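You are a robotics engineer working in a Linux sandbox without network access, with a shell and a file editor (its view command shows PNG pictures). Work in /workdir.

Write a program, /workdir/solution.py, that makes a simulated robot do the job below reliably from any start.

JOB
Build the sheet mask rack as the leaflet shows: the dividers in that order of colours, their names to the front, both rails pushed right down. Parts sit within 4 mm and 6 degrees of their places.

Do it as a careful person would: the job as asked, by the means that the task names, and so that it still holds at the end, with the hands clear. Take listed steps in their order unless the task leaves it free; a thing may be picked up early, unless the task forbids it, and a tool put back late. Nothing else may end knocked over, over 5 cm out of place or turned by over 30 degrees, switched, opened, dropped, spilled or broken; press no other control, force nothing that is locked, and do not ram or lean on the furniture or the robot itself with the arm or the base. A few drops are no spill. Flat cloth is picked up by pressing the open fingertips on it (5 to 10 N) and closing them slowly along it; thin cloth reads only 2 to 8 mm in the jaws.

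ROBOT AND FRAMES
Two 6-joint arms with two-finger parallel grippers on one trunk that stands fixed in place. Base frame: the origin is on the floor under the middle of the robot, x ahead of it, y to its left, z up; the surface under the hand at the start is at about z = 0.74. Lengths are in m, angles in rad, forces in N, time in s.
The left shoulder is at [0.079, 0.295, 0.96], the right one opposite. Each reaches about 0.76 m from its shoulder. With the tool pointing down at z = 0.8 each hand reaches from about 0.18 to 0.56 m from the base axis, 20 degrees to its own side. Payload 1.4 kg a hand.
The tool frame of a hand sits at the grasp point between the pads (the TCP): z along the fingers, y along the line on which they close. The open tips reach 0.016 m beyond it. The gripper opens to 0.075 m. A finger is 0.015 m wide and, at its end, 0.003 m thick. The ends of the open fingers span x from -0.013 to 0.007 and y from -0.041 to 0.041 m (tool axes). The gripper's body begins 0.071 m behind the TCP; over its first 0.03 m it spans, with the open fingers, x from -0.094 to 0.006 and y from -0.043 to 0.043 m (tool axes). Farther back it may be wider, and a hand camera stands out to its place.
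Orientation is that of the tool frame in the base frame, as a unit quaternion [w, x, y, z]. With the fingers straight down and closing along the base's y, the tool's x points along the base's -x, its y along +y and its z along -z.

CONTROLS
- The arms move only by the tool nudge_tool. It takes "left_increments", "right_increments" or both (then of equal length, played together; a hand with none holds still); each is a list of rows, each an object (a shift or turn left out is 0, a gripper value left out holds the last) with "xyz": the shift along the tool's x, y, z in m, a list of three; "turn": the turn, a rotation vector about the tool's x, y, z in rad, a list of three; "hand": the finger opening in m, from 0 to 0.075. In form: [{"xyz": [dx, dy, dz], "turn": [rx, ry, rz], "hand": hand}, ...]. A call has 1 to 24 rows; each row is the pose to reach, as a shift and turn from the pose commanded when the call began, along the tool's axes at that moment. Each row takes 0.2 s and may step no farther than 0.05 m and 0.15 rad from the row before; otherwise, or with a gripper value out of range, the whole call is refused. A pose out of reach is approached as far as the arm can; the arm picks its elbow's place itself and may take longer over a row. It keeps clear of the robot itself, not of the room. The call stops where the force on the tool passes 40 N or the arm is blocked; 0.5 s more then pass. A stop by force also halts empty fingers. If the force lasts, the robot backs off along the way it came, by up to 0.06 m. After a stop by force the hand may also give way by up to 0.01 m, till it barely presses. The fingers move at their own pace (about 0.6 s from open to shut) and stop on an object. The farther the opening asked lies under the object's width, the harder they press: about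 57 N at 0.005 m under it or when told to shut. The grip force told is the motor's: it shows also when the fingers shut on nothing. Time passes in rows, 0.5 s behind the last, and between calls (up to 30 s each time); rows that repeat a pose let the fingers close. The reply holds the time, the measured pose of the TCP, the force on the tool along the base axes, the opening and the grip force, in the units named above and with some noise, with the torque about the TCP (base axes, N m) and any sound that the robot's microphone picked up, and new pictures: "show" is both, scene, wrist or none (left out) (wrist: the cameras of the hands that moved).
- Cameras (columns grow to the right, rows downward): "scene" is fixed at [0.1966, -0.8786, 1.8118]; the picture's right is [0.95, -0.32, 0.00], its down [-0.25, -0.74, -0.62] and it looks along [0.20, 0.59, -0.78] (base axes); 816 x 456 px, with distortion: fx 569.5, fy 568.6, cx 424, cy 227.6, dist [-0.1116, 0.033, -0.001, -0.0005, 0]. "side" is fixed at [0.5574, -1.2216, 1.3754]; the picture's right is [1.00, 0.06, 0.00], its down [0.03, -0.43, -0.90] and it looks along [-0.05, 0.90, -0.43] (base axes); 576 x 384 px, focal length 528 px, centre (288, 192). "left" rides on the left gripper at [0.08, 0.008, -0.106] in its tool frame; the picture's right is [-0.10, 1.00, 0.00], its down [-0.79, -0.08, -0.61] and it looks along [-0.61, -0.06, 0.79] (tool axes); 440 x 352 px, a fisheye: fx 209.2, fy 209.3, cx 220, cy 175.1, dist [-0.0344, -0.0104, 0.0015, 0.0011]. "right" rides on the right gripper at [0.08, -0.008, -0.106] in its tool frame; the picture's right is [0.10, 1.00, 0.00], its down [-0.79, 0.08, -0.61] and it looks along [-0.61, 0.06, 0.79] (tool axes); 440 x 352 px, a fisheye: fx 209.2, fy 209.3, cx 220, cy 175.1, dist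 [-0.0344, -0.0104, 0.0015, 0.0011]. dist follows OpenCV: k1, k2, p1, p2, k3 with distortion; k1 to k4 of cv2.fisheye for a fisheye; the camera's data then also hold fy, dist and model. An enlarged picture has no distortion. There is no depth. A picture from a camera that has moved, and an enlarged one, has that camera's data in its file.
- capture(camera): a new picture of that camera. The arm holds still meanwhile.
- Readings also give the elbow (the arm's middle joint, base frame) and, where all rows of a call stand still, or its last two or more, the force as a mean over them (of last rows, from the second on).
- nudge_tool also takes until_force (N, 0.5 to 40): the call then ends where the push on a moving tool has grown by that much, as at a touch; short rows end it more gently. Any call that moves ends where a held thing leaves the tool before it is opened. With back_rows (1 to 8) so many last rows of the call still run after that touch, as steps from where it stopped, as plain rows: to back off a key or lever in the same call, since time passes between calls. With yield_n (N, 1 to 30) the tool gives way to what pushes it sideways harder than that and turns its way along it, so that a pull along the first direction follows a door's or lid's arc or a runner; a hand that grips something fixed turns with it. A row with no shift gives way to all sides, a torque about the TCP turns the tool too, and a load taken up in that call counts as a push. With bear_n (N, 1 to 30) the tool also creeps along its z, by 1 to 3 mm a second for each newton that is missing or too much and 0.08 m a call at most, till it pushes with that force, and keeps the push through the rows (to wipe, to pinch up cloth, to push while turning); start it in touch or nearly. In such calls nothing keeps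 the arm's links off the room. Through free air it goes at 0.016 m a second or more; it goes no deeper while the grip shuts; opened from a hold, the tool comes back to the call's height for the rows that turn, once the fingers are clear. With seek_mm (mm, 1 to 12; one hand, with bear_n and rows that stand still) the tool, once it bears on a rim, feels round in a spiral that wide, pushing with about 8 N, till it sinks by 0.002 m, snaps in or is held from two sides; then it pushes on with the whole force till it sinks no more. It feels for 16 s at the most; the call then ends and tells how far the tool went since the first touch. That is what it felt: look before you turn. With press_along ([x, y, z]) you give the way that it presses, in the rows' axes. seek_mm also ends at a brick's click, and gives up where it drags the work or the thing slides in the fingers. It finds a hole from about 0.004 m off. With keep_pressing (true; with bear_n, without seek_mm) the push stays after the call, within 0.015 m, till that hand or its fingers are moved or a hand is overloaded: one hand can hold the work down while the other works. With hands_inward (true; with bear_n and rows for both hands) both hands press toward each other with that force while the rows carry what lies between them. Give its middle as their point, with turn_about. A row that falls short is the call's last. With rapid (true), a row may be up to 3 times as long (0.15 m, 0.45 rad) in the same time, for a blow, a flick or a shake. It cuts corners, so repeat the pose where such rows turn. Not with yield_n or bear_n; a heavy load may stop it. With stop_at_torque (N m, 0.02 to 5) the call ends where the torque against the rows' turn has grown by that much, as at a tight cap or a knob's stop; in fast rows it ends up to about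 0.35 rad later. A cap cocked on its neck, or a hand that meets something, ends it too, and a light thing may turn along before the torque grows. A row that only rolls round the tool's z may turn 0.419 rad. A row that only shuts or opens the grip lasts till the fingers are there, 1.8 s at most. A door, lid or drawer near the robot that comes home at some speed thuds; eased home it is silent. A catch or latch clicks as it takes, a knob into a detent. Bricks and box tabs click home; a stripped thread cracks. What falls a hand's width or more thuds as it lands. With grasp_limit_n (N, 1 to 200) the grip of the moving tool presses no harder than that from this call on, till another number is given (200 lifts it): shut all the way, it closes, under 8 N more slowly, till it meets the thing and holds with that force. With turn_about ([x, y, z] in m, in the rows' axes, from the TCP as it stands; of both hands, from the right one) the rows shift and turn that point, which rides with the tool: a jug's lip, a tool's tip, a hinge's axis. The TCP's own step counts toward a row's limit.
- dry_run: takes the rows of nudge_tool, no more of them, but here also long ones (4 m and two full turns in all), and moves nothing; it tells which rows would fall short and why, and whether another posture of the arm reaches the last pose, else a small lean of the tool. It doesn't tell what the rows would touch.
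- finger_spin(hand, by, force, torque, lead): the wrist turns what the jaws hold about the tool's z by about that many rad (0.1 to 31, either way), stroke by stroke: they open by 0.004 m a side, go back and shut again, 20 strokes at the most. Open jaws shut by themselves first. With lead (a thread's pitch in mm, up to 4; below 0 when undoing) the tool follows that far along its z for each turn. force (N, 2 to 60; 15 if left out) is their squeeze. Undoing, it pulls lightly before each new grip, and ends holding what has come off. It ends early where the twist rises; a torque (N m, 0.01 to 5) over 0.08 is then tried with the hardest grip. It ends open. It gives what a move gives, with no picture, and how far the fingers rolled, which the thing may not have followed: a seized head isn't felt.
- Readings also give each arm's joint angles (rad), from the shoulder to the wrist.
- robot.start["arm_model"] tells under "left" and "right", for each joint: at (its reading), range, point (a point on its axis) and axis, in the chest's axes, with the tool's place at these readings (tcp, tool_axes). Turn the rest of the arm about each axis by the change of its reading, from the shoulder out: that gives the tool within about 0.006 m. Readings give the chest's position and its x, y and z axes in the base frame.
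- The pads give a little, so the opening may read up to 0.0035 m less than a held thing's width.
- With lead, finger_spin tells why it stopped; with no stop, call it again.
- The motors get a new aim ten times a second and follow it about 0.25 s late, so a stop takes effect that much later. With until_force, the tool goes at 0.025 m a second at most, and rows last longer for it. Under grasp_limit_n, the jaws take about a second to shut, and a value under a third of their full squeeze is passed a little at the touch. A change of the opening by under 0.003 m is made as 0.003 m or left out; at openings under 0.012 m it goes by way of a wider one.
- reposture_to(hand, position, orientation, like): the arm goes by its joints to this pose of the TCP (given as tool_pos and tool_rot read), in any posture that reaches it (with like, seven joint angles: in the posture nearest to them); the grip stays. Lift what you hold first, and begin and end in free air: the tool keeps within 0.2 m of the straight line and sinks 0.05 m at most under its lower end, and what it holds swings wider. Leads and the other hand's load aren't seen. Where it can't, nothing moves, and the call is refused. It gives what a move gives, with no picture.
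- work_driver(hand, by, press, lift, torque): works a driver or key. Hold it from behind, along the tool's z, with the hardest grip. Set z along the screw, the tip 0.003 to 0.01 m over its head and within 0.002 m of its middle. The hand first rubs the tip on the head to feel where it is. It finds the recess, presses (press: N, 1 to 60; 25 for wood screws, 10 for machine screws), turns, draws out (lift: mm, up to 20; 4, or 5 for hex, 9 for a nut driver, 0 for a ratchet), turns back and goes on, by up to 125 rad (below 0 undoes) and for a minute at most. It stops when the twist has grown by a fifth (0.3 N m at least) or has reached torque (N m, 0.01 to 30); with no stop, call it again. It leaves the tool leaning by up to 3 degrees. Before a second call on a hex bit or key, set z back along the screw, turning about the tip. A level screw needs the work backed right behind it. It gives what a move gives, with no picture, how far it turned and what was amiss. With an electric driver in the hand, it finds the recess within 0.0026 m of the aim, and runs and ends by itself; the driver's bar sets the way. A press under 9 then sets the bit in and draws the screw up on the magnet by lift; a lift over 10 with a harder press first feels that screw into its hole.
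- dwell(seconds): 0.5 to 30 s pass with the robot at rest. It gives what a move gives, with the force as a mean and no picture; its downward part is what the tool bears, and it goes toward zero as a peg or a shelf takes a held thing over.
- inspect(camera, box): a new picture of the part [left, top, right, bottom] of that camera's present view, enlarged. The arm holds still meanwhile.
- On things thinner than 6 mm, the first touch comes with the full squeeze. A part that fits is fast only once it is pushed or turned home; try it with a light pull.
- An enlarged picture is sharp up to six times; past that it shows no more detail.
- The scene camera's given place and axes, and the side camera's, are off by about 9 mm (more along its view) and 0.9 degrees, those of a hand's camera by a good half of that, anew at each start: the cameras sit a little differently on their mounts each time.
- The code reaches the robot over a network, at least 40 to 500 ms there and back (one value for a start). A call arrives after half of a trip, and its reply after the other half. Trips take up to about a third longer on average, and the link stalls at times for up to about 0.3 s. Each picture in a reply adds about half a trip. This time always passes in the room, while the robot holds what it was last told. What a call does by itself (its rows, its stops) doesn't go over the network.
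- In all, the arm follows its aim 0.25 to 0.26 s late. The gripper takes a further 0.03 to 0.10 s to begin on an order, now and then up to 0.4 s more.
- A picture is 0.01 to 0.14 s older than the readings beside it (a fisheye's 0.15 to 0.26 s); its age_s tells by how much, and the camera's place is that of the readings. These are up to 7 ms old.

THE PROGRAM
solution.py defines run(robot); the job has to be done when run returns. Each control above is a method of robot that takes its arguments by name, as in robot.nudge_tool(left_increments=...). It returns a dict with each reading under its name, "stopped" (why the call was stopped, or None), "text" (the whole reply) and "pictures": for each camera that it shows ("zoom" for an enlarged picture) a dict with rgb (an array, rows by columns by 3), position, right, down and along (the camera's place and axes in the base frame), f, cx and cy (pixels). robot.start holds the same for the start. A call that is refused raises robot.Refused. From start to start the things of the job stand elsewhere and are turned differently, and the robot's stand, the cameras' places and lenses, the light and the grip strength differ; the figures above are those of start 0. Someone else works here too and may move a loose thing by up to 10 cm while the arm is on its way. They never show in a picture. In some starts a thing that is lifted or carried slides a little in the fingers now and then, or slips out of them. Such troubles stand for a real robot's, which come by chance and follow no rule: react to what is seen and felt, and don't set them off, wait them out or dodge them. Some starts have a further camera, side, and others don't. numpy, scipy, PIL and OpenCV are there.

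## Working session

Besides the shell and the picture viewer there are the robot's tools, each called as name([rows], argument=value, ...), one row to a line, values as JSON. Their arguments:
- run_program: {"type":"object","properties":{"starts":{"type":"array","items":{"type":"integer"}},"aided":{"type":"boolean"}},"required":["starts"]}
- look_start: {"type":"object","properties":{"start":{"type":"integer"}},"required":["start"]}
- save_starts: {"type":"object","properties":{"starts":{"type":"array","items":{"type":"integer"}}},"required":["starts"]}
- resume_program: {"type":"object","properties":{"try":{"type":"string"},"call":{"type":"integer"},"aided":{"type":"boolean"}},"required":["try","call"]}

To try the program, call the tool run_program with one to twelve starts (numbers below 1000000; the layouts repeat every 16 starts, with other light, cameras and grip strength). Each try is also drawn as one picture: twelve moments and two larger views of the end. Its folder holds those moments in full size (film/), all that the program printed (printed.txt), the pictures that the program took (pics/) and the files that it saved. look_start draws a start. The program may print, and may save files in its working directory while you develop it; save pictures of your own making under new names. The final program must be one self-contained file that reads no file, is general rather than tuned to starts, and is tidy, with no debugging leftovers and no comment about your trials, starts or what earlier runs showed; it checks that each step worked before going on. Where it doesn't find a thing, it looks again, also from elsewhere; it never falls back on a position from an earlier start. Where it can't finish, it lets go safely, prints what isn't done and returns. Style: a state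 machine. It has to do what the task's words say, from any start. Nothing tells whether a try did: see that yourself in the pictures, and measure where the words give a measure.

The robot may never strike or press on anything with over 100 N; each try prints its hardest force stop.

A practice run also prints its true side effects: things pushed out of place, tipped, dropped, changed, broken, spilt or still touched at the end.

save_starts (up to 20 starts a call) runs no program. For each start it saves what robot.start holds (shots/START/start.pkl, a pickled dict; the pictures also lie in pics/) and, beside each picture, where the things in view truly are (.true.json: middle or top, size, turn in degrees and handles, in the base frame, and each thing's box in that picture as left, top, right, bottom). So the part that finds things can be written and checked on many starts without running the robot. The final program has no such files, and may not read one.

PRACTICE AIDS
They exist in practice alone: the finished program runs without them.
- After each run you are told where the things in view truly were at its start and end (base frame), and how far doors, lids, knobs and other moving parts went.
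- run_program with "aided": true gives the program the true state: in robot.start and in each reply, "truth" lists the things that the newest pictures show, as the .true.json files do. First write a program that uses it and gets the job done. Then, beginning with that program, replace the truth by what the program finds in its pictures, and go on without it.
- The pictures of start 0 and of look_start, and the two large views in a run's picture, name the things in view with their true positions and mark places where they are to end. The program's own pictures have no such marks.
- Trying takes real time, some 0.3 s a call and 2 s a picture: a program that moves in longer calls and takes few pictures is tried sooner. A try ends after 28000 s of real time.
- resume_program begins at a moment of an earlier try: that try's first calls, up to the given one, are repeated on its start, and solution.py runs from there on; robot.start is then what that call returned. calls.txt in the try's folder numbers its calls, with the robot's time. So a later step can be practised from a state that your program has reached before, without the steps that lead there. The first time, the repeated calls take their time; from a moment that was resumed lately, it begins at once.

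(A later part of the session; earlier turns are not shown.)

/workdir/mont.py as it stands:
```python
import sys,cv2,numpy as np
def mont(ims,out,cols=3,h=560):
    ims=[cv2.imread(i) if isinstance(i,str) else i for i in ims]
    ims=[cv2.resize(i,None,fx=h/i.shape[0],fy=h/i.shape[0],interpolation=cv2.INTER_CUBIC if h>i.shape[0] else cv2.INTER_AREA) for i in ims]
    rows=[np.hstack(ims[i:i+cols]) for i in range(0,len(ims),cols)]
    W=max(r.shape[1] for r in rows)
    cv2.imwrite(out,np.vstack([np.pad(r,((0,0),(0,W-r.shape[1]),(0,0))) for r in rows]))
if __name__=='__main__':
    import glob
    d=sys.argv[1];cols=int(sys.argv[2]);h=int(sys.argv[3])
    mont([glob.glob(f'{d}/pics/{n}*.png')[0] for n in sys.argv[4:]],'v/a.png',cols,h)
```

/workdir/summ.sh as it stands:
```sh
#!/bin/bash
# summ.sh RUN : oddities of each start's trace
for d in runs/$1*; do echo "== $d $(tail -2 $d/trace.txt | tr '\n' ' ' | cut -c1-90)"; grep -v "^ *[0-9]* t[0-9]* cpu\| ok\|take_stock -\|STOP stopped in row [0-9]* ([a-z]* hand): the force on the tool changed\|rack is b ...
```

run_program(starts=[7,10,19,20,24,25], aided=true)

```text
start 7: the program ran to its end; ended at 1148 s after 575 calls; force stops 0; side effects: none; picture: runs/020_start7/film.png
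truly, at the start (base frame, m): grooved base middle [0.493, -0.158, 0.751], turned -91.0 degrees; back plate middle [0.589, -0.417, 0.811], turned -75.0 degrees; olive divider middle [0.522, 0.094, 0.801], turned -99.0 degrees; cucumber divider middle [0.54, -0.429, 0.801], turned -75.0 degrees; blueberry divider middle [0.478, 0.101, 0.801], turned -99.0 degrees; pomegranate divider middle [0.455, -0.451, 0.795], turned -75.0 degrees; honey divider middle [0.569, 0.087, 0.795], turned -99.0 degrees; aloe divider middle [0.498, -0.44, 0.795], turned -75.0 degrees; notched rail middle [0.374, 0.116, 0.755], turned -9.0 degrees; notched rail middle [0.395, -0.467, 0.755], turned 15.0 degrees; left file tray middle [0.465, 0.103, 0.75], turned -99.0 degrees; right file tray middle [0.484, -0.444, 0.75], turned -75.0 degrees
truly, at the end (base frame, m): grooved base middle [0.429, -0.162, 0.751], turned -90.0 degrees; back plate middle [0.513, -0.162, 0.814], turned -90.0 degrees; olive divider middle [0.485, -0.162, 0.804], turned -90.0 degrees; cucumber divider middle [0.457, -0.162, 0.804], turned -90.0 degrees; blueberry divider middle [0.429, -0.162, 0.804], turned -90.0 degrees; pomegranate divider middle [0.401, -0.163, 0.798], turned -90.0 degrees; honey divider middle [0.373, -0.162, 0.798], turned -90.0 degrees; aloe divider middle [0.344, -0.162, 0.798], turned -90.0 degrees; notched rail middle [0.428, -0.096, 0.809], turned 90.0 degrees; notched rail middle [0.428, -0.229, 0.809], turned 90.0 degrees; right file tray middle [0.485, -0.444, 0.75], turned -75.0 degrees; left file tray middle [0.439, 0.106, 0.75], turned -99.0 degrees
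draw_nearer: the base is not where it was
      32 look FAIL [r 634 0.04] off [   2.4  -254.6    -3.     -0.47    3.49   15.25]
   call 61   (['left hand out of reach, approached as far as the arm can'], "row 9 (row 9: the arm would meet the robot's body; sh
   call 99   (['left hand out of reach, approached as far as the arm can'], "row 1 (row 1: the arm would meet the robot's body; sh
   call 125   (['left hand out of reach, approached as far as the arm can'], "row 1 (row 1: the arm would meet the robot's body; s
pick: the left arm was stopped: fell behind
pick: the left rail is not where it was
The rack is built.

start 10: the program ran to its end; ended at 857 s after 430 calls; force stops 0; side effects: none; picture: runs/020_start10/film.png
truly, at the start (base frame, m): grooved base middle [0.431, -0.175, 0.751], turned -93.0 degrees; back plate middle [0.537, -0.47, 0.811], turned -100.0 degrees; olive divider middle [0.474, 0.194, 0.801], turned -83.0 degrees; cucumber divider middle [0.487, -0.461, 0.801], turned -100.0 degrees; blueberry divider middle [0.429, 0.189, 0.801], turned -83.0 degrees; pomegranate divider middle [0.401, -0.446, 0.795], turned -100.0 degrees; honey divider middle [0.521, 0.2, 0.795], turned -83.0 degrees; aloe divider middle [0.445, -0.454, 0.795], turned -100.0 degrees; notched rail middle [0.325, 0.176, 0.755], turned 7.0 degrees; notched rail middle [0.34, -0.435, 0.755], turned -10.0 degrees; right file tray middle [0.43, -0.451, 0.75], turned -100.0 degrees; left file tray middle [0.416, 0.187, 0.75], turned -83.0 degrees
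truly, at the end (base frame, m): grooved base middle [0.431, -0.175, 0.751], turned -93.0 degrees; back plate middle [0.515, -0.18, 0.814], turned -93.0 degrees; olive divider middle [0.487, -0.179, 0.804], turned -93.0 degrees; cucumber divider middle [0.459, -0.177, 0.804], turned -93.0 degrees; blueberry divider middle [0.431, -0.176, 0.804], turned -93.0 degrees; pomegranate divider middle [0.403, -0.174, 0.798], turned -93.0 degrees; honey divider middle [0.375, -0.173, 0.798], turned -93.0 degrees; aloe divider middle [0.347, -0.171, 0.798], turned -93.0 degrees; notched rail middle [0.434, -0.109, 0.809], turned 87.0 degrees; notched rail middle [0.428, -0.243, 0.809], turned 87.0 degrees; right file tray middle [0.43, -0.451, 0.75], turned -100.0 degrees; left file tray middle [0.416, 0.187, 0.75], turned -83.0 degrees
      18 locate FAIL Ltray 38.9/10.7 [l 146 0.82]
      21 locate FAIL Ltray 5.3/0.2 [l 172 0.69]
The rack is built.

start 19: the program ran to its end; ended at 1743 s after 705 calls; force stops 0; side effects: file pomegranate is still touched; file rail0 is still touched; picture: runs/020_start19/film.png
truly, at the start (base frame, m): grooved base middle [0.425, -0.104, 0.751], turned -92.0 degrees; back plate middle [0.542, -0.375, 0.811], turned -100.0 degrees; olive divider middle [0.488, 0.223, 0.801], turned -93.0 degrees; cucumber divider middle [0.492, -0.366, 0.801], turned -100.0 degrees; blueberry divider middle [0.443, 0.225, 0.801], turned -93.0 degrees; pomegranate divider middle [0.406, -0.35, 0.795], turned -100.0 degrees; honey divider middle [0.536, 0.22, 0.795], turned -93.0 degrees; aloe divider middle [0.45, -0.358, 0.795], turned -100.0 degrees; notched rail middle [0.339, 0.231, 0.755], turned -3.0 degrees;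 notched rail middle [0.345, -0.339, 0.755], turned -10.0 degrees; left file tray middle [0.431, 0.226, 0.75], turned -93.0 degrees; right file tray middle [0.435, -0.355, 0.75], turned -100.0 degrees
truly, at the end (base frame, m): grooved base middle [0.425, -0.105, 0.751], turned -92.0 degrees; back plate middle [0.505, -0.108, 0.814], turned -92.0 degrees; olive divider middle [0.478, -0.107, 0.804], turned -92.0 degrees; cucumber divider middle [0.45, -0.106, 0.804], turned -92.0 degrees; blueberry divider middle [0.422, -0.105, 0.804], turned -92.0 degrees; pomegranate divider middle [0.394, -0.101, 0.821], turned -93.0 degrees; honey divider middle [0.364, -0.102, 0.805], turned -92.0 degrees; aloe divider middle [0.344, -0.102, 0.798], turned -92.0 degrees; notched rail middle [0.427, -0.035, 0.828], turned 88.0 degrees; notched rail middle [0.345, -0.339, 0.755], turned -10.0 degrees; left file tray middle [0.431, 0.226, 0.75], turned -93.0 degrees; right file tray middle [0.435, -0.355, 0.75], turned -100.0 degrees; rack leaflet middle [0.748, 0.025, 0.873], turned -79.0 degrees
truly, parts that move: pink gift box lid turns from 90 (shut) to 0 (open) degrees: 0 at the start, 0 to 0 on the way, 0 at the end
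insert: the left rail does not go in
insert: the left rail does not go in
insert: the left rail does not go in
insert: the left rail does not go in
insert: the left rail does not go in
dev: gave up

start 20: the program ran to its end; ended at 1038 s after 472 calls; force stops 0; side effects: none; picture: runs/020_start20/film.png
truly, at the start (base frame, m): grooved base middle [0.464, -0.17, 0.751], turned -96.0 degrees; back plate middle [0.586, -0.406, 0.811], turned -86.0 degrees; olive divider middle [0.516, 0.159, 0.801], turned -88.0 degrees; cucumber divider middle [0.535, -0.409, 0.801], turned -86.0 degrees; blueberry divider middle [0.471, 0.157, 0.801], turned -88.0 degrees; pomegranate divider middle [0.448, -0.415, 0.795], turned -86.0 degrees; honey divider middle [0.564, 0.16, 0.795], turned -88.0 degrees; aloe divider middle [0.493, -0.412, 0.795], turned -86.0 degrees; notched rail middle [0.367, 0.154, 0.755], turned 2.0 degrees; notched rail middle [0.386, -0.42, 0.755], turned 4.0 degrees; left file tray middle [0.459, 0.157, 0.75], turned -88.0 degrees; right file tray middle [0.478, -0.413, 0.75], turned -86.0 degrees
truly, at the end (base frame, m): grooved base middle [0.464, -0.17, 0.751], turned -96.0 degrees; back plate middle [0.547, -0.18, 0.814], turned -96.0 degrees; olive divider middle [0.52, -0.177, 0.804], turned -96.0 degrees; cucumber divider middle [0.492, -0.174, 0.804], turned -96.0 degrees; blueberry divider middle [0.464, -0.171, 0.804], turned -96.0 degrees; pomegranate divider middle [0.436, -0.168, 0.798], turned -96.0 degrees; honey divider middle [0.408, -0.165, 0.798], turned -96.0 degrees; aloe divider middle [0.38, -0.161, 0.798], turned -96.0 degrees; notched rail middle [0.471, -0.105, 0.809], turned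 -96.0 degrees; notched rail middle [0.456, -0.237, 0.809], turned 83.0 degrees; right file tray middle [0.453, -0.416, 0.75], turned -86.0 degrees; left file tray middle [0.459, 0.157, 0.75], turned -88.0 degrees
truly, parts that move: pink gift box right front ear turns from 90 (shut) to 0 (open) degrees: -0 at the start, -0 to -0 on the way, -0 at the end
The rack is built.

start 24: the program ran to its end; ended at 884 s after 451 calls; force stops 0; side effects: none; picture: runs/020_start24/film.png
truly, at the start (base frame, m): grooved base middle [0.504, -0.107, 0.751], turned -90.0 degrees; back plate middle [0.564, -0.347, 0.811], turned -94.0 degrees; olive divider middle [0.525, 0.227, 0.801], turned -78.0 degrees; cucumber divider middle [0.514, -0.344, 0.801], turned -94.0 degrees; blueberry divider middle [0.481, 0.218, 0.801], turned -78.0 degrees; pomegranate divider middle [0.426, -0.338, 0.795], turned -94.0 degrees; honey divider middle [0.571, 0.236, 0.795], turned -78.0 degrees; aloe divider middle [0.471, -0.341, 0.795], turned -94.0 degrees; notched rail middle [0.378, 0.196, 0.755], turned 12.0 degrees; notched rail middle [0.365, -0.333, 0.755], turned -4.0 degrees; right file tray middle [0.456, -0.34, 0.75], turned -94.0 degrees
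truly, at the end (base frame, m): grooved base middle [0.504, -0.107, 0.751], turned -90.0 degrees; back plate middle [0.588, -0.107, 0.814], turned -90.0 degrees; olive divider middle [0.56, -0.107, 0.804], turned -90.0 degrees; cucumber divider middle [0.532, -0.107, 0.804], turned -90.0 degrees; blueberry divider middle [0.504, -0.107, 0.804], turned -90.0 degrees; pomegranate divider middle [0.476, -0.107, 0.798], turned -90.0 degrees; honey divider middle [0.448, -0.107, 0.798], turned -90.0 degrees; aloe divider middle [0.42, -0.106, 0.798], turned -90.0 degrees; notched rail middle [0.504, -0.04, 0.81], turned 90.0 degrees; notched rail middle [0.503, -0.174, 0.81], turned -90.0 degrees; right file tray middle [0.439, -0.338, 0.75], turned -94.0 degrees; left file tray middle [0.468, 0.215, 0.75], turned -78.0 degrees
The rack is built.

start 25: the program ran to its end; ended at 984 s after 449 calls; force stops 0; side effects: none; picture: runs/020_start25/film.png
truly, at the start (base frame, m): grooved base middle [0.464, -0.137, 0.751], turned -87.0 degrees; back plate middle [0.577, -0.409, 0.811], turned -90.0 degrees; olive divider middle [0.535, 0.17, 0.801], turned -83.0 degrees; cucumber divider middle [0.527, -0.409, 0.801], turned -90.0 degrees; blueberry divider middle [0.49, 0.164, 0.801], turned -83.0 degrees; pomegranate divider middle [0.439, -0.409, 0.795], turned -90.0 degrees; honey divider middle [0.582, 0.176, 0.795], turned -83.0 degrees; aloe divider middle [0.484, -0.409, 0.795], turned -90.0 degrees; notched rail middle [0.386, 0.15, 0.755], turned 7.0 degrees; notched rail middle [0.377, -0.408, 0.755], turned 0.0 degrees; left file tray middle [0.478, 0.162, 0.75], turned -83.0 degrees; right file tray middle [0.469, -0.409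, 0.75], turned -90.0 degrees
truly, at the end (base frame, m): grooved base middle [0.464, -0.137, 0.751], turned -87.0 degrees; back plate middle [0.548, -0.133, 0.814], turned -87.0 degrees; olive divider middle [0.52, -0.135, 0.804], turned -87.0 degrees; cucumber divider middle [0.492, -0.136, 0.804], turned -87.0 degrees; blueberry divider middle [0.464, -0.138, 0.804], turned -87.0 degrees; pomegranate divider middle [0.436, -0.139, 0.798], turned -87.0 degrees; honey divider middle [0.408, -0.141, 0.798], turned -87.0 degrees; aloe divider middle [0.38, -0.142, 0.798], turned -87.0 degrees; notched rail middle [0.46, -0.071, 0.81], turned 93.0 degrees; notched rail middle [0.467, -0.204, 0.81], turned 93.0 degrees; right file tray middle [0.443, -0.408, 0.75], turned -90.0 degrees; left file tray middle [0.478, 0.162, 0.75], turned -83.0 degrees
The rack is built.
```

```bash
cd /workdir; ./summ.sh 020; grep -n "pomegranate" runs/020_start19/trace.txt | head -3; awk '/PICK pomegranate/{f=1} f{print} /PICK aloe/{exit}' runs/020_start19/trace.txt | cut -c1-230
```

```text
== runs/020_start10 429 t851 cpu215 FINISH  right  The rack is built. 
      18 locate FAIL Ltray 38.9/10.7 [l 146 0.82]
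      21 locate FAIL Ltray 5.3/0.2 [l 172 0.69]
 2 HAND_OVER; 1 STRAIGHTEN;
== runs/020_start19 insert: the left rail does not go in dev: gave up 
insert: the left rail does not go in
insert: the left rail does not go in
insert: the left rail does not go in
insert: the left rail does not go in
insert: the left rail does not go in
dev: gave up
 1 HAND_OVER;
== runs/020_start20 471 t1031 cpu225 FINISH  right  The rack is built. 
 1 DRAW_NEARER back plate right {'right tray': 29}; 3 HAND_OVER; 1 STRAIGHTEN;
== runs/020_start24 450 t878 cpu219 FINISH  right  The rack is built. 
 1 DRAW_NEARER back plate right {'right tray': 17}; 2 HAND_OVER; 1 STRAIGHTEN;
== runs/020_start25 448 t977 cpu211 FINISH  right  The rack is built. 
 1 DRAW_NEARER back plate right {'right tray': 29}; 2 HAND_OVER; 1 STRAIGHTEN;
== runs/020_start7 574 t1142 cpu294 FINISH  right  The rack is built. 
      26 look FAIL [r 540 0.08] off [   2.4  -254.6    -3.     -0.47    3.49   15.25]
      27 look FAIL [r 540 0.09] off [   2.4  -254.6    -3.     -0.47    3.49   15.25]
draw_nearer: the base is not where it was
      32 look FAIL [r 634 0.04] off [   2.4  -254.6    -3.     -0.47    3.49   15.25]
   call 61   (['left hand out of reach, approached as far as the arm can'], "row 9 (row 9: the arm would meet the robot's body; short by 0.01 m and 0.
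   call 99   (['left hand out of reach, approached as far as the arm can'], "row 1 (row 1: the arm would meet the robot's body; short by 0.015 m and 0
   call 125   (['left hand out of reach, approached as far as the arm can'], "row 1 (row 1: the arm would meet the robot's body; short by 0.006 m and 
pick: the left arm was stopped: fell behind
pick: the left rail is not where it was
 1 DRAW_NEARER back plate right {'base': 29}; 1 DRAW_NEARER honey divider left {'left tray': 29}; 2 HAND_OVER; 1 STRAIGHTEN;
87:179 t370 cpu72 PLAN pomegranate divider left 
88:179 t370 cpu72 PICK pomegranate divider right y-30 z66 h+1 l-15
92:189 t391 cpu74 CARRY pomegranate divider right y-30 z65 h+1 l-15
179 t370 cpu72 PICK pomegranate divider right y-30 z66 h+1 l-15
      181 look ok Rtray 3.8/0.3 Rhand 5.0/1.2 [r 373 0.94]
      183 look ok Rtray 0.9/0.1 Rhand 1.0/0.2 [r 363 0.95]
      185 look ok Rtray 0.8/0.1 Rhand 0.4/0.2 [r 332 0.94]
189 t391 cpu74 CARRY pomegranate divider right y-30 z65 h+1 l-15
189 t391 cpu74 APPROACH pomegranate divider right y-30 z65 h+1 l-15
194 t414 cpu76 ALIGN pomegranate divider right y-30 z65 h+1 l-15
      196 look ok base 3.5/0.3 Rhand 3.8/0.5 Lhand 1.0/0.5 load 2.1/1.2 [l 434 0.91] (113 0.96) [r 650 0.92] (87 0.95) off [-24.87  -8.35  48.96  -0.35   1.    -0.79]
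      199 look ok base 1.1/0.0 Rhand 0.8/0.3 Lhand 1.0/0.2 load 1.1/0.6 [l 469 0.92] (110 0.98) [r 581 0.94] (84 0.94) off [-0.11  2.72 22.98  2.95 -0.59 -0.03]
199 t419 cpu80 INSERT pomegranate divider right y-29 z67 h+1 l-15
      202 look ok base 0.9/0.2 Rhand 1.2/0.1 Lhand 1.6/0.4 load 0.4/0.2 [l 454 0.93] (75 0.90) [r 522 0.93] (56 0.90) off [ 0.27 -0.57  0.79  0.69  0.11  0.04]
202 t425 cpu82 RELEASE pomegranate divider right y-29 z67 h+1 l-15
205 t433 cpu82 VERIFY pomegranate divider right 
      208 look ok base 0.4/0.0 Rhand 2.0/0.4 Lhand 2.1/0.5 [l 561 0.93] [r 721 0.94] off [-0.29 -0.13  0.83  0.68  3.86 -0.03]
208 t434 cpu83 NEXT_PART pomegranate divider right 
208 t434 cpu83 PLAN honey divider right 
208 t434 cpu84 PICK honey divider left y+0 z66 h+1 l+15
      211 look ok Ltray 1.9/0.3 Lhand 2.1/0.7 [l 229 0.95]
      213 look ok Ltray 0.1/0.0 Lhand 0.4/0.2 [l 231 0.96]
      215 look ok Ltray 2.0/0.1 Lhand 1.7/0.4 [l 202 0.95]
219 t459 cpu86 CARRY honey divider left y-0 z66 h+1 l+15
219 t459 cpu86 APPROACH honey divider left y-0 z66 h+1 l+15
224 t480 cpu88 ALIGN honey divider left y-0 z66 h+1 l+15
      226 look ok base 3.2/0.1 Rhand 3.4/1.2 Lhand 3.8/0.6 load 2.4/0.7 [r 327 0.87] (131 0.94) [l 515 0.92] (84 0.92) off [-19.97   5.85  50.95  -0.28   0.35   0.17]
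      230 look ok base 1.2/0.2 Rhand 1.3/0.2 Lhand 0.3/0.2 load 0.7/0.2 [r 319 0.85] (128 0.92) [l 477 0.86] (81 0.91) off [-1.45 -3.48 21.05 -3.33  0.3  -0.29]
      234 look ok base 0.7/0.1 Rhand 0.5/0.1 Lhand 0.5/0.2 load 0.4/0.2 [r 312 0.89] (129 0.93) [l 492 0.89] (81 0.84) off [ 0.75 -4.2  26.53 -3.32  0.36  0.1 ]
      238 look ok base 0.8/0.2 Rhand 1.1/0.2 Lhand 0.7/0.1 load 1.1/0.6 [r 338 0.84] (128 0.95) [l 477 0.90] (81 0.88) off [ 1.68 -0.87 21.28 -2.73 -0.44  0.57]
      241 look ok base 0.3/0.0 Rhand 0.6/0.1 Lhand 0.3/0.1 load 0.8/0.4 [r 330 0.86] (128 0.92) [l 494 0.88] (81 0.87) off [ 0.14 -2.15 23.53 -3.14 -0.09  0.04]
241 t504 cpu101 INSERT honey divider left y-1 z65 h+1 l+15
      244 look ok base 0.5/0.1 Rhand 0.4/0.2 Lhand 0.9/0.2 load 0.1/0.1 [r 296 0.85] (77 0.90) [l 388 0.82] (51 0.85) off [ 0.01 -0.5  -0.06 -0.07  0.14 -0.26]
244 t511 cpu104 RELEASE honey divider left y-1 z65 h+1 l+15
247 t520 cpu104 VERIFY honey divider left 
      250 look ok base 2.0/0.0 Rhand 2.0/0.4 Lhand 1.5/0.5 [r 513 0.89] [l 677 0.88] off [-0.66 -0.41 -0.02 -0.06  3.92 -0.37]
250 t522 cpu107 NEXT_PART honey divider left 
250 t522 cpu107 PLAN aloe divider left 
250 t522 cpu108 PICK aloe divider right y+30 z66 h-1 l-15
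```

View /workdir/runs/020_start19/film.png

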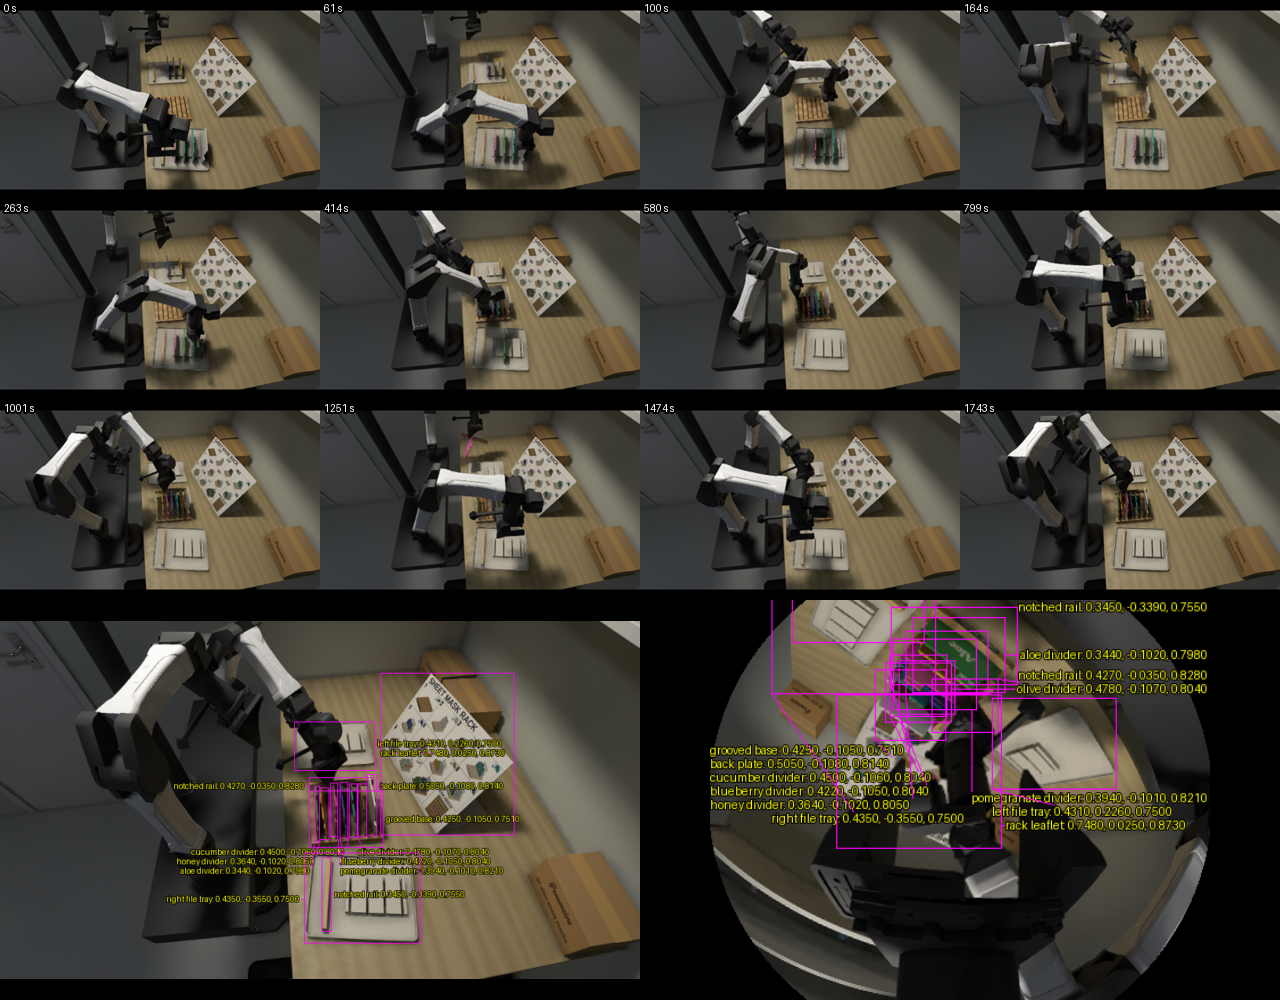

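```bash
cd /workdir; awk '/PICK left rail/{f=1} f{print}' runs/020_start19/trace.txt | sed 's/look ok base [0-9.\/]* //; s/cpu[0-9]* //' | cut -c1-215 | head -48; cat tr.py | head -20; cat forces.py
```

```text
299 t628 PICK left rail left y+47 z30 h+1 l+20
      303 look ok Ltray 2.5/0.4 Lhand 3.5/0.8 [l 142 0.84]
      305 look ok Ltray 2.0/0.2 Lhand 2.9/0.7 [l 133 0.86]
      307 look ok Ltray 7.0/0.2 Lhand 2.1/0.9 [l 108 0.81]
312 t655 CARRY left rail left y+46 z30 h+1 l+20
312 t655 APPROACH left rail left y+46 z30 h+1 l+20
318 t679 ALIGN left rail left y+46 z30 h+1 l+20
      320 Rhand 4.5/1.1 Lhand 1.8/0.4 load 5.7/1.1 [r 583 0.93] (38 0.90) [l 547 0.92] (50 0.88) off [26.2  -0.39 55.    0.58 13.59  0.32] sway 4.2 3.4 4.3 4.4 4.6 4.4 4.4
      324 Rhand 1.2/0.3 Lhand 0.6/0.2 load 0.5/0.5 [r 462 0.95] (30 0.87) [l 530 0.92] (50 0.91) off [ 3.88 -4.9  25.23 -0.   14.33 -0.22] sway 4.3 3.5 4.2 4.4 4.6 4.5 4.4
      327 Rhand 1.1/0.1 Lhand 0.2/0.1 load 0.3/0.2 [r 457 0.95] (29 0.75) [l 532 0.92] (50 0.90) off [ 2.96 -4.57 24.79  0.2  14.27  0.11] sway 4.3 3.5 4.2 4.5 4.6 4.6 4.4
327 t696 INSERT left rail left y+43 z25 h+1 l+21
   call 328 STOP stopped in row 16 (left hand): the force on the tool changed by as much as was a  
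      330 Rhand 0.5/0.0 Lhand 0.1/0.1 load 0.5/0.3 [r 424 0.94] (19 0.77) [l 488 0.92] (52 0.92) off [-4.39 -3.87 10.28 -0.99 13.8  -0.11] sway 4.6 3.4 4.1 4.5 4.6 4.4 4.4
331 t712 ALIGN left rail left y+43 z24 h+1 l+21
      333 Rhand 1.6/0.3 Lhand 0.6/0.2 load 0.4/0.2 [r 450 0.94] (28 0.86) [l 514 0.92] (50 0.87) off [ 2.89 -1.95 21.63  0.59 13.99  0.02] sway 4.3 3.4 4.2 4.6 4.5 4.5 4.5
      337 Rhand 0.3/0.1 Lhand 0.4/0.2 load 0.2/0.2 [r 457 0.95] (29 0.80) [l 530 0.91] (50 0.90) off [ 3.73 -4.73 25.2  -0.06 13.86  0.04] sway 4.3 3.5 4.2 4.4 4.5 4.4 4.5
337 t719 INSERT left rail left y+43 z25 h+1 l+21
   call 338 STOP stopped in row 16 (left hand): the force on the tool changed by as much as was a  
      340 Rhand 2.0/0.1 Lhand 0.8/0.1 load 0.7/0.2 [r 426 0.93] (20 0.72) [l 510 0.91] (52 0.92) off [-5.43 -4.03 13.14 -0.78 14.41 -0.17] sway 4.3 3.2 4.1 4.2 4.5 4.4 4.3
341 t736 ALIGN left rail left y+43 z24 h+1 l+21
      343 Rhand 1.6/0.2 Lhand 0.9/0.3 load 0.5/0.2 [r 438 0.94] (27 0.85) [l 518 0.92] (50 0.93) off [ 1.3  -1.73 22.    0.19 13.54  0.22] sway 4.4 3.4 4.1 4.4 2.7 4.4 4.3
      346 Rhand 0.7/0.1 Lhand 0.2/0.2 load 0.3/0.1 [r 456 0.94] (29 0.82) [l 519 0.91] (50 0.94) off [ 3.45 -2.67 24.33  0.28 13.88  0.02] sway 4.3 3.5 4.2 4.5 2.8 4.4 4.4
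346 t742 INSERT left rail left y+43 z25 h+1 l+21
      349 Rhand 2.1/0.2 Lhand 1.5/0.4 load 0.6/0.4 [r 433 0.94] (21 0.73) [l 495 0.92] (51 0.89) off [-3.86 -4.64 10.2  -0.7  14.88 -0.11] sway 4.2 3.2 4.0 4.3 4.5 4.6 4.6
350 t758 ALIGN left rail left y+43 z25 h+1 l+21
      352 Rhand 2.8/0.2 Lhand 1.2/0.4 load 0.2/0.3 [r 441 0.93] (29 0.81) [l 511 0.91] (50 0.89) off [ 0.52  2.33 16.4   1.05 13.61 -0.46] sway -0.4 -1.8 -0.4 -0.3 0.1 0.2 0.2
      356 Rhand 0.7/0.1 Lhand 0.2/0.2 load 0.2/0.3 [r 464 0.94] (29 0.80) [l 520 0.92] (50 0.91) off [ 5.03 -0.09 25.85  0.   13.94  0.12] sway -0.3 -1.7 -0.1 -0.1 0.4 0.2 0.3
      360 Rhand 1.1/0.1 Lhand 0.3/0.1 load 0.1/0.1 [r 459 0.93] (29 0.83) [l 532 0.92] (50 0.89) off [ 3.97  0.1  26.37 -0.1  14.05 -0.  ] sway -0.4 -1.5 -0.2 -0.1 0.4 0.2 0.2
360 t774 INSERT left rail left y+43 z25 h+1 l+21
      363 Rhand 1.5/0.1 Lhand 1.6/0.3 load 0.4/0.3 [r 428 0.93] (20 0.71) [l 486 0.91] (51 0.88) off [-3.57 -4.63 10.02 -1.   14.09  0.15] sway 4.0 3.0 3.9 4.2 4.5 4.5 4.7
insert: the left rail does not go in
364 t792 RECOVER left rail left y+43 z24 h+1 l+21
369 t807 SURVEY left rail left y+43 z24 h+1 l+21
      372 Rhand 3.8/0.5 load 0.0/0.0 [r 811 0.91] (0 0.00) off [399.93  71.91 145.07  21.22  -0.07  -1.88] sway -0.4 0.8 1.0 1.0 1.0 1.0 1.0
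      374 look ok Rtray 1.3/0.1 Rhand 2.6/0.7 load 0.0/0.0 [r 187 0.99] (0 0.00)
      375 take_stock - Rhand 0.4/0.0 load 0.0/0.0 [r 179 0.99] (0 0.00)
      377 find_rail ok load 0.0/0.0 at [ 0.08 -0.01  0.    0.    0.   -0.07] [r 120 0.97] (0 0.00)
378 t823 CARRY left rail left y+43 z24 h+1 l+21
378 t823 APPROACH left rail left y+43 z24 h+1 l+21
382 t837 ALIGN left rail left y+43 z24 h+1 l+21
      384 Rhand 2.2/1.1 Lhand 1.6/0.1 load 0.7/0.7 [r 571 0.93] (37 0.89) [l 548 0.93] (50 0.89) off [23.53  1.54 47.39 -0.37 13.33  0.43] sway -1.5 -0.9 0.3 0.0 0.5 0.3 0.4
      388 Rhand 0.6/0.2 Lhand 0.2/0.1 load 0.3/0.4 [r 478 0.93] (31 0.87) [l 530 0.90] (50 0.93) off [ 3.89 -0.9  25.36 -0.26 14.4  -0.16] sway -1.5 -1.3 0.2 0.2 0.4 0.3 0.4
      391 Rhand 1.0/0.1 Lhand 0.2/0.2 load 0.2/0.1 [r 477 0.94] (31 0.85) [l 526 0.91] (50 0.92) off [ 4.15 -0.38 24.89  0.25 14.32  0.05] sway -1.7 -1.5 0.0 0.1 0.4 0.3 0.4
      395 Rhand 0.4/0.1 Lhand 0.4/0.1 load 0.1/0.1 [r 463 0.94] (30 0.83) [l 522 0.91] (50 0.92) off [ 3.14  2.48 23.9   0.05 13.96  0.15] sway -1.7 -1.5 -0.0 0.2 0.4 0.3 0.4
      399 Rhand 0.3/0.2 Lhand 0.6/0.2 load 0.1/0.2 [r 461 0.94] (30 0.82) [l 534 0.91] (50 0.92) off [ 2.1   0.91 26.65 -0.27 13.74 -0.23] sway -1.7 -1.4 -0.0 0.1 0.4 0.2 0.4
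      403 Rhand 1.1/0.2 Lhand 0.6/0.2 load 0.1/0.1 [r 469 0.94] (31 0.83) [l 519 0.91] (50 0.92) off [ 3.52  1.79 24.27  0.2  13.8  -0.17] sway -1.7 -1.5 -0.0 0.2 0.4 0.3 0.4
405 t893 INSERT left rail left y+43 z24 h+1 l+21
   call 406 STOP stopped in row 17 (left hand): the force on the tool changed by as much as was a  
"""python3 tr.py RUN [name...] : prints when things truly moved (aided runs)"""
import pickle,sys,glob,numpy as np
L=pickle.load(open(sorted(glob.glob(f'/workdir/runs/{sys.argv[1]}*'))[0]+'/log.pkl','rb'))
keys=sys.argv[2:] or ['tray','base'];last={}
for n,(name,kw,r) in sorted(L['calls'].items()):
    rails=0
    for x in r.get('truth') or []:
        nm=x['name']
        if not any(k in nm for k in keys): continue
        if 'rail' in nm: nm+=str(rails);rails+=1
        v=np.r_[np.array(x['centre'])*1e3,x['yaw'],x.get('tilt',0)]
        if nm not in last or np.abs(v-last[nm]).max()>2.5:
            print(n,name[:7],'t%.0f'%r['t'] if 't' in r else '',nm,v.round(0).astype(int).tolist());last[nm]=v
import pickle,sys,glob,numpy as np
L=pickle.load(open(sorted(glob.glob(f'runs/{sys.argv[1]}*'))[0]+'/log.pkl','rb'))
for n in range(int(sys.argv[2]),int(sys.argv[3])+1):
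    if n not in L['calls']: continue
    name,kw,r=L['calls'][n]
    if name!='nudge_tool': continue
    s='left' if 'left_increments' in kw else 'right';rows=kw[s+'_increments']
    print(n,s[0],'t',r['t'],len(rows),'rows last',np.round(np.array(rows[-1].get('xyz',[0,0,0]))*1e3,1),np.round(np.degrees(rows[-1].get('turn',[0,0,0])),1),rows[-1].get('hand',''),{k:v for k,v in kw.items() if 'incre' not in k},'p',r[s+'_tool_pos'],'F',r[s+'_force'],'T',r[s+'_wrist_torque'],'w',r[s+'_grip_width'],'STOP' if r['stopped'] else '')
```

```bash
cd /workdir; python3 forces.py 020_start19 325 364 | cut -c1-220; python3 tr.py 020_start19 pomegranate honey rail | awk '$1>290' | head -40 | cut -c1-80 | paste - - ; OMP_NUM_THREADS=1 python3 rp.py 020_start19 330 363
```

```text
325 l t 695.9 5 rows last [ 1.  -0.9 -0.2] [-0.4 -0.  -0.1]  {} p [0.3854, -0.0437, 0.8596] F [-1.4, 0.0, 0.2] T [-0.02, 0.03, -0.01] w 0.0112 
328 l t 705.5 18 rows last [14.5  1.  20.5] [-0.1 -0.1  0.2]  {'until_force': 10} p [0.3838, -0.0517, 0.8443] F [-1.8, 0.3, 0.6] T [-0.02, -0.14, 0.01] w 0.0112 STOP
331 l t 711.6 6 rows last [ -8.4   2.8 -14.9] [ 0.2  1.3 -0.2]  {} p [0.3845, -0.0424, 0.8569] F [-0.6, -0.5, 0.4] T [0.01, 0.01, 0.02] w 0.0112 
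334 l t 717.7 5 rows last [-4.1 -0.8 -1.9] [ 0.1 -0.6  0.1]  {} p [0.3865, -0.0436, 0.8613] F [-0.1, 0.1, -1.3] T [-0.03, 0.03, 0.02] w 0.0112 
335 l t 719.4 5 rows last [-0.8  1.8  0.8] [ 0.  -0.3 -0.1]  {} p [0.3875, -0.0415, 0.8605] F [1.6, -1.0, -0.4] T [0.01, 0.02, 0.04] w 0.0112 
338 l t 729.3 18 rows last [14.8  0.2 20.8] [ 0.2  0.1 -0.1]  {'until_force': 13} p [0.384, -0.0525, 0.8471] F [-0.2, 0.6, 1.2] T [0.0, -0.04, 0.01] w 0.0112 STOP
341 l t 735.7 6 rows last [ -7.1   4.7 -13.3] [-0.7  0.7  0.2]  {} p [0.3841, -0.0444, 0.8571] F [0.7, -1.2, -0.6] T [0.02, 0.01, 0.01] w 0.0112 
344 l t 742.4 5 rows last [-2.2  1.3 -3.2] [ 0.5 -0.2  0.1]  {} p [0.3853, -0.0419, 0.8596] F [-0.3, 0.3, -0.2] T [-0.05, -0.02, 0.03] w 0.0112 
347 l t 750.7 17 rows last [12.6  0.2 21. ] [ 0.2 -0.2 -0. ]  {'until_force': 16} p [0.3844, -0.0505, 0.8435] F [-1.2, 2.2, 11.0] T [0.11, -0.03, 0.07] w 0.0111 
350 l t 757.6 6 rows last [ -5.2   2.  -15.4] [-0.9  1.2  0.4]  {} p [0.3805, -0.0439, 0.8516] F [1.0, -0.7, 0.3] T [0.0, 0.01, -0.03] w 0.0112 
353 l t 764.1 5 rows last [-4.5 -0.2 -7.8] [ 0.3 -1.1 -0.5]  {} p [0.3806, -0.0397, 0.8585] F [0.0, -0.8, -0.4] T [-0.05, -0.02, -0.01] w 0.0112 
354 l t 765.7 5 rows last [-1.4 -2.  -0.5] [ 0.4 -0.7 -0.2]  {} p [0.3817, -0.0408, 0.8607] F [0.1, -0.2, -2.2] T [-0.02, -0.01, 0.0] w 0.0112 
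357 l t 772.3 5 rows last [ 1.1 -1.4  0.6] [0.1 0.  0.1]  {} p [0.3812, -0.0419, 0.8612] F [-0.3, 0.8, -1.1] T [0.0, 0.02, -0.01] w 0.0112 
358 l t 774.0 5 rows last [ 0.7 -0.2  0.9] [-0.   0.1 -0. ]  {} p [0.3806, -0.0428, 0.8609] F [-0.2, 0.8, 0.4] T [-0.01, 0.04, -0.01] w 0.0112 
361 l t 784.2 18 rows last [10.8  0.2 23.9] [-0.   0.1 -0. ]  {'until_force': 19} p [0.3837, -0.0512, 0.8426] F [-3.3, 1.9, 12.6] T [0.13, -0.05, 0.07] w 0.0111 
364 l t 792.1 7 rows last [ -3.9   2.4 -18.5] [-0.1  1.1  0.3]  {} p [0.378, -0.044, 0.8524] F [0.7, -0.5, -0.1] T [0.0, -0.03, 0.04] w 0.0112 
311 nudge_t t653 notched rail0 [350, 230, 756, -3, 1]	312 nudge_t t655 notched rail0 [349, 230, 784, -3, 1]
315 nudge_t t670 notched rail0 [425, 101, 854, 74, 10]	316 nudge_t t672 notched rail0 [428, -9, 864, 88, 14]
321 nudge_t t688 notched rail0 [431, -30, 836, 87, 14]	328 nudge_t t706 notched rail0 [431, -39, 820, 88, 14]
331 nudge_t t712 notched rail0 [429, -32, 831, 88, 14]	334 nudge_t t718 notched rail0 [432, -33, 836, 88, 14]
338 nudge_t t729 notched rail0 [431, -41, 822, 88, 15]	341 nudge_t t736 notched rail0 [429, -34, 832, 88, 14]
347 nudge_t t751 notched rail0 [432, -39, 820, 88, 15]	350 nudge_t t758 pomegranate divider [397, -103, 799, -92, 0]
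350 nudge_t t758 honey divider [369, -102, 798, -92, 0]	350 nudge_t t758 notched rail0 [425, -34, 826, 87, 14]
353 nudge_t t764 notched rail0 [425, -30, 833, 88, 14]	357 nudge_t t772 notched rail0 [427, -30, 836, 88, 14]
361 nudge_t t784 pomegranate divider [400, -104, 798, -92, 4]	361 nudge_t t784 honey divider [372, -102, 798, -92, 4]
361 nudge_t t784 notched rail0 [432, -39, 820, 88, 14]	364 nudge_t t792 pomegranate divider [397, -103, 798, -92, 0]
364 nudge_t t792 honey divider [369, -102, 798, -92, 0]	364 nudge_t t792 notched rail0 [423, -34, 827, 88, 14]
365 nudge_t t794 notched rail0 [422, -32, 860, 88, 14]	368 nudge_t t805 notched rail0 [421, 292, 928, 88, 15]
369 nudge_t t807 notched rail0 [370, 360, 953, 86, 21]	379 nudge_t t828 notched rail0 [451, 73, 875, 88, 9]
380 nudge_t t830 notched rail0 [426, -12, 857, 88, 14]	385 nudge_t t844 notched rail0 [427, -30, 836, 88, 14]
392 nudge_t t861 notched rail0 [426, -33, 834, 88, 14]	396 nudge_t t871 notched rail0 [427, -34, 837, 88, 14]
400 nudge_t t881 notched rail0 [426, -32, 834, 87, 14]	406 nudge_t t897 pomegranate divider [400, -104, 798, -92, 4]
406 nudge_t t897 honey divider [372, -102, 798, -92, 4]	406 nudge_t t897 notched rail0 [432, -39, 820, 87, 15]
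409 nudge_t t905 notched rail0 [424, -33, 830, 88, 14]	412 nudge_t t914 notched rail0 [432, -31, 836, 88, 14]
423 nudge_t t945 notched rail0 [431, -40, 822, 88, 14]	426 nudge_t t953 pomegranate divider [394, -103, 798, -92, 4]
426 nudge_t t953 notched rail0 [431, -34, 832, 88, 14]	429 nudge_t t962 notched rail0 [427, -30, 835, 88, 14]
330 cell.look True
363 cell.look True
```

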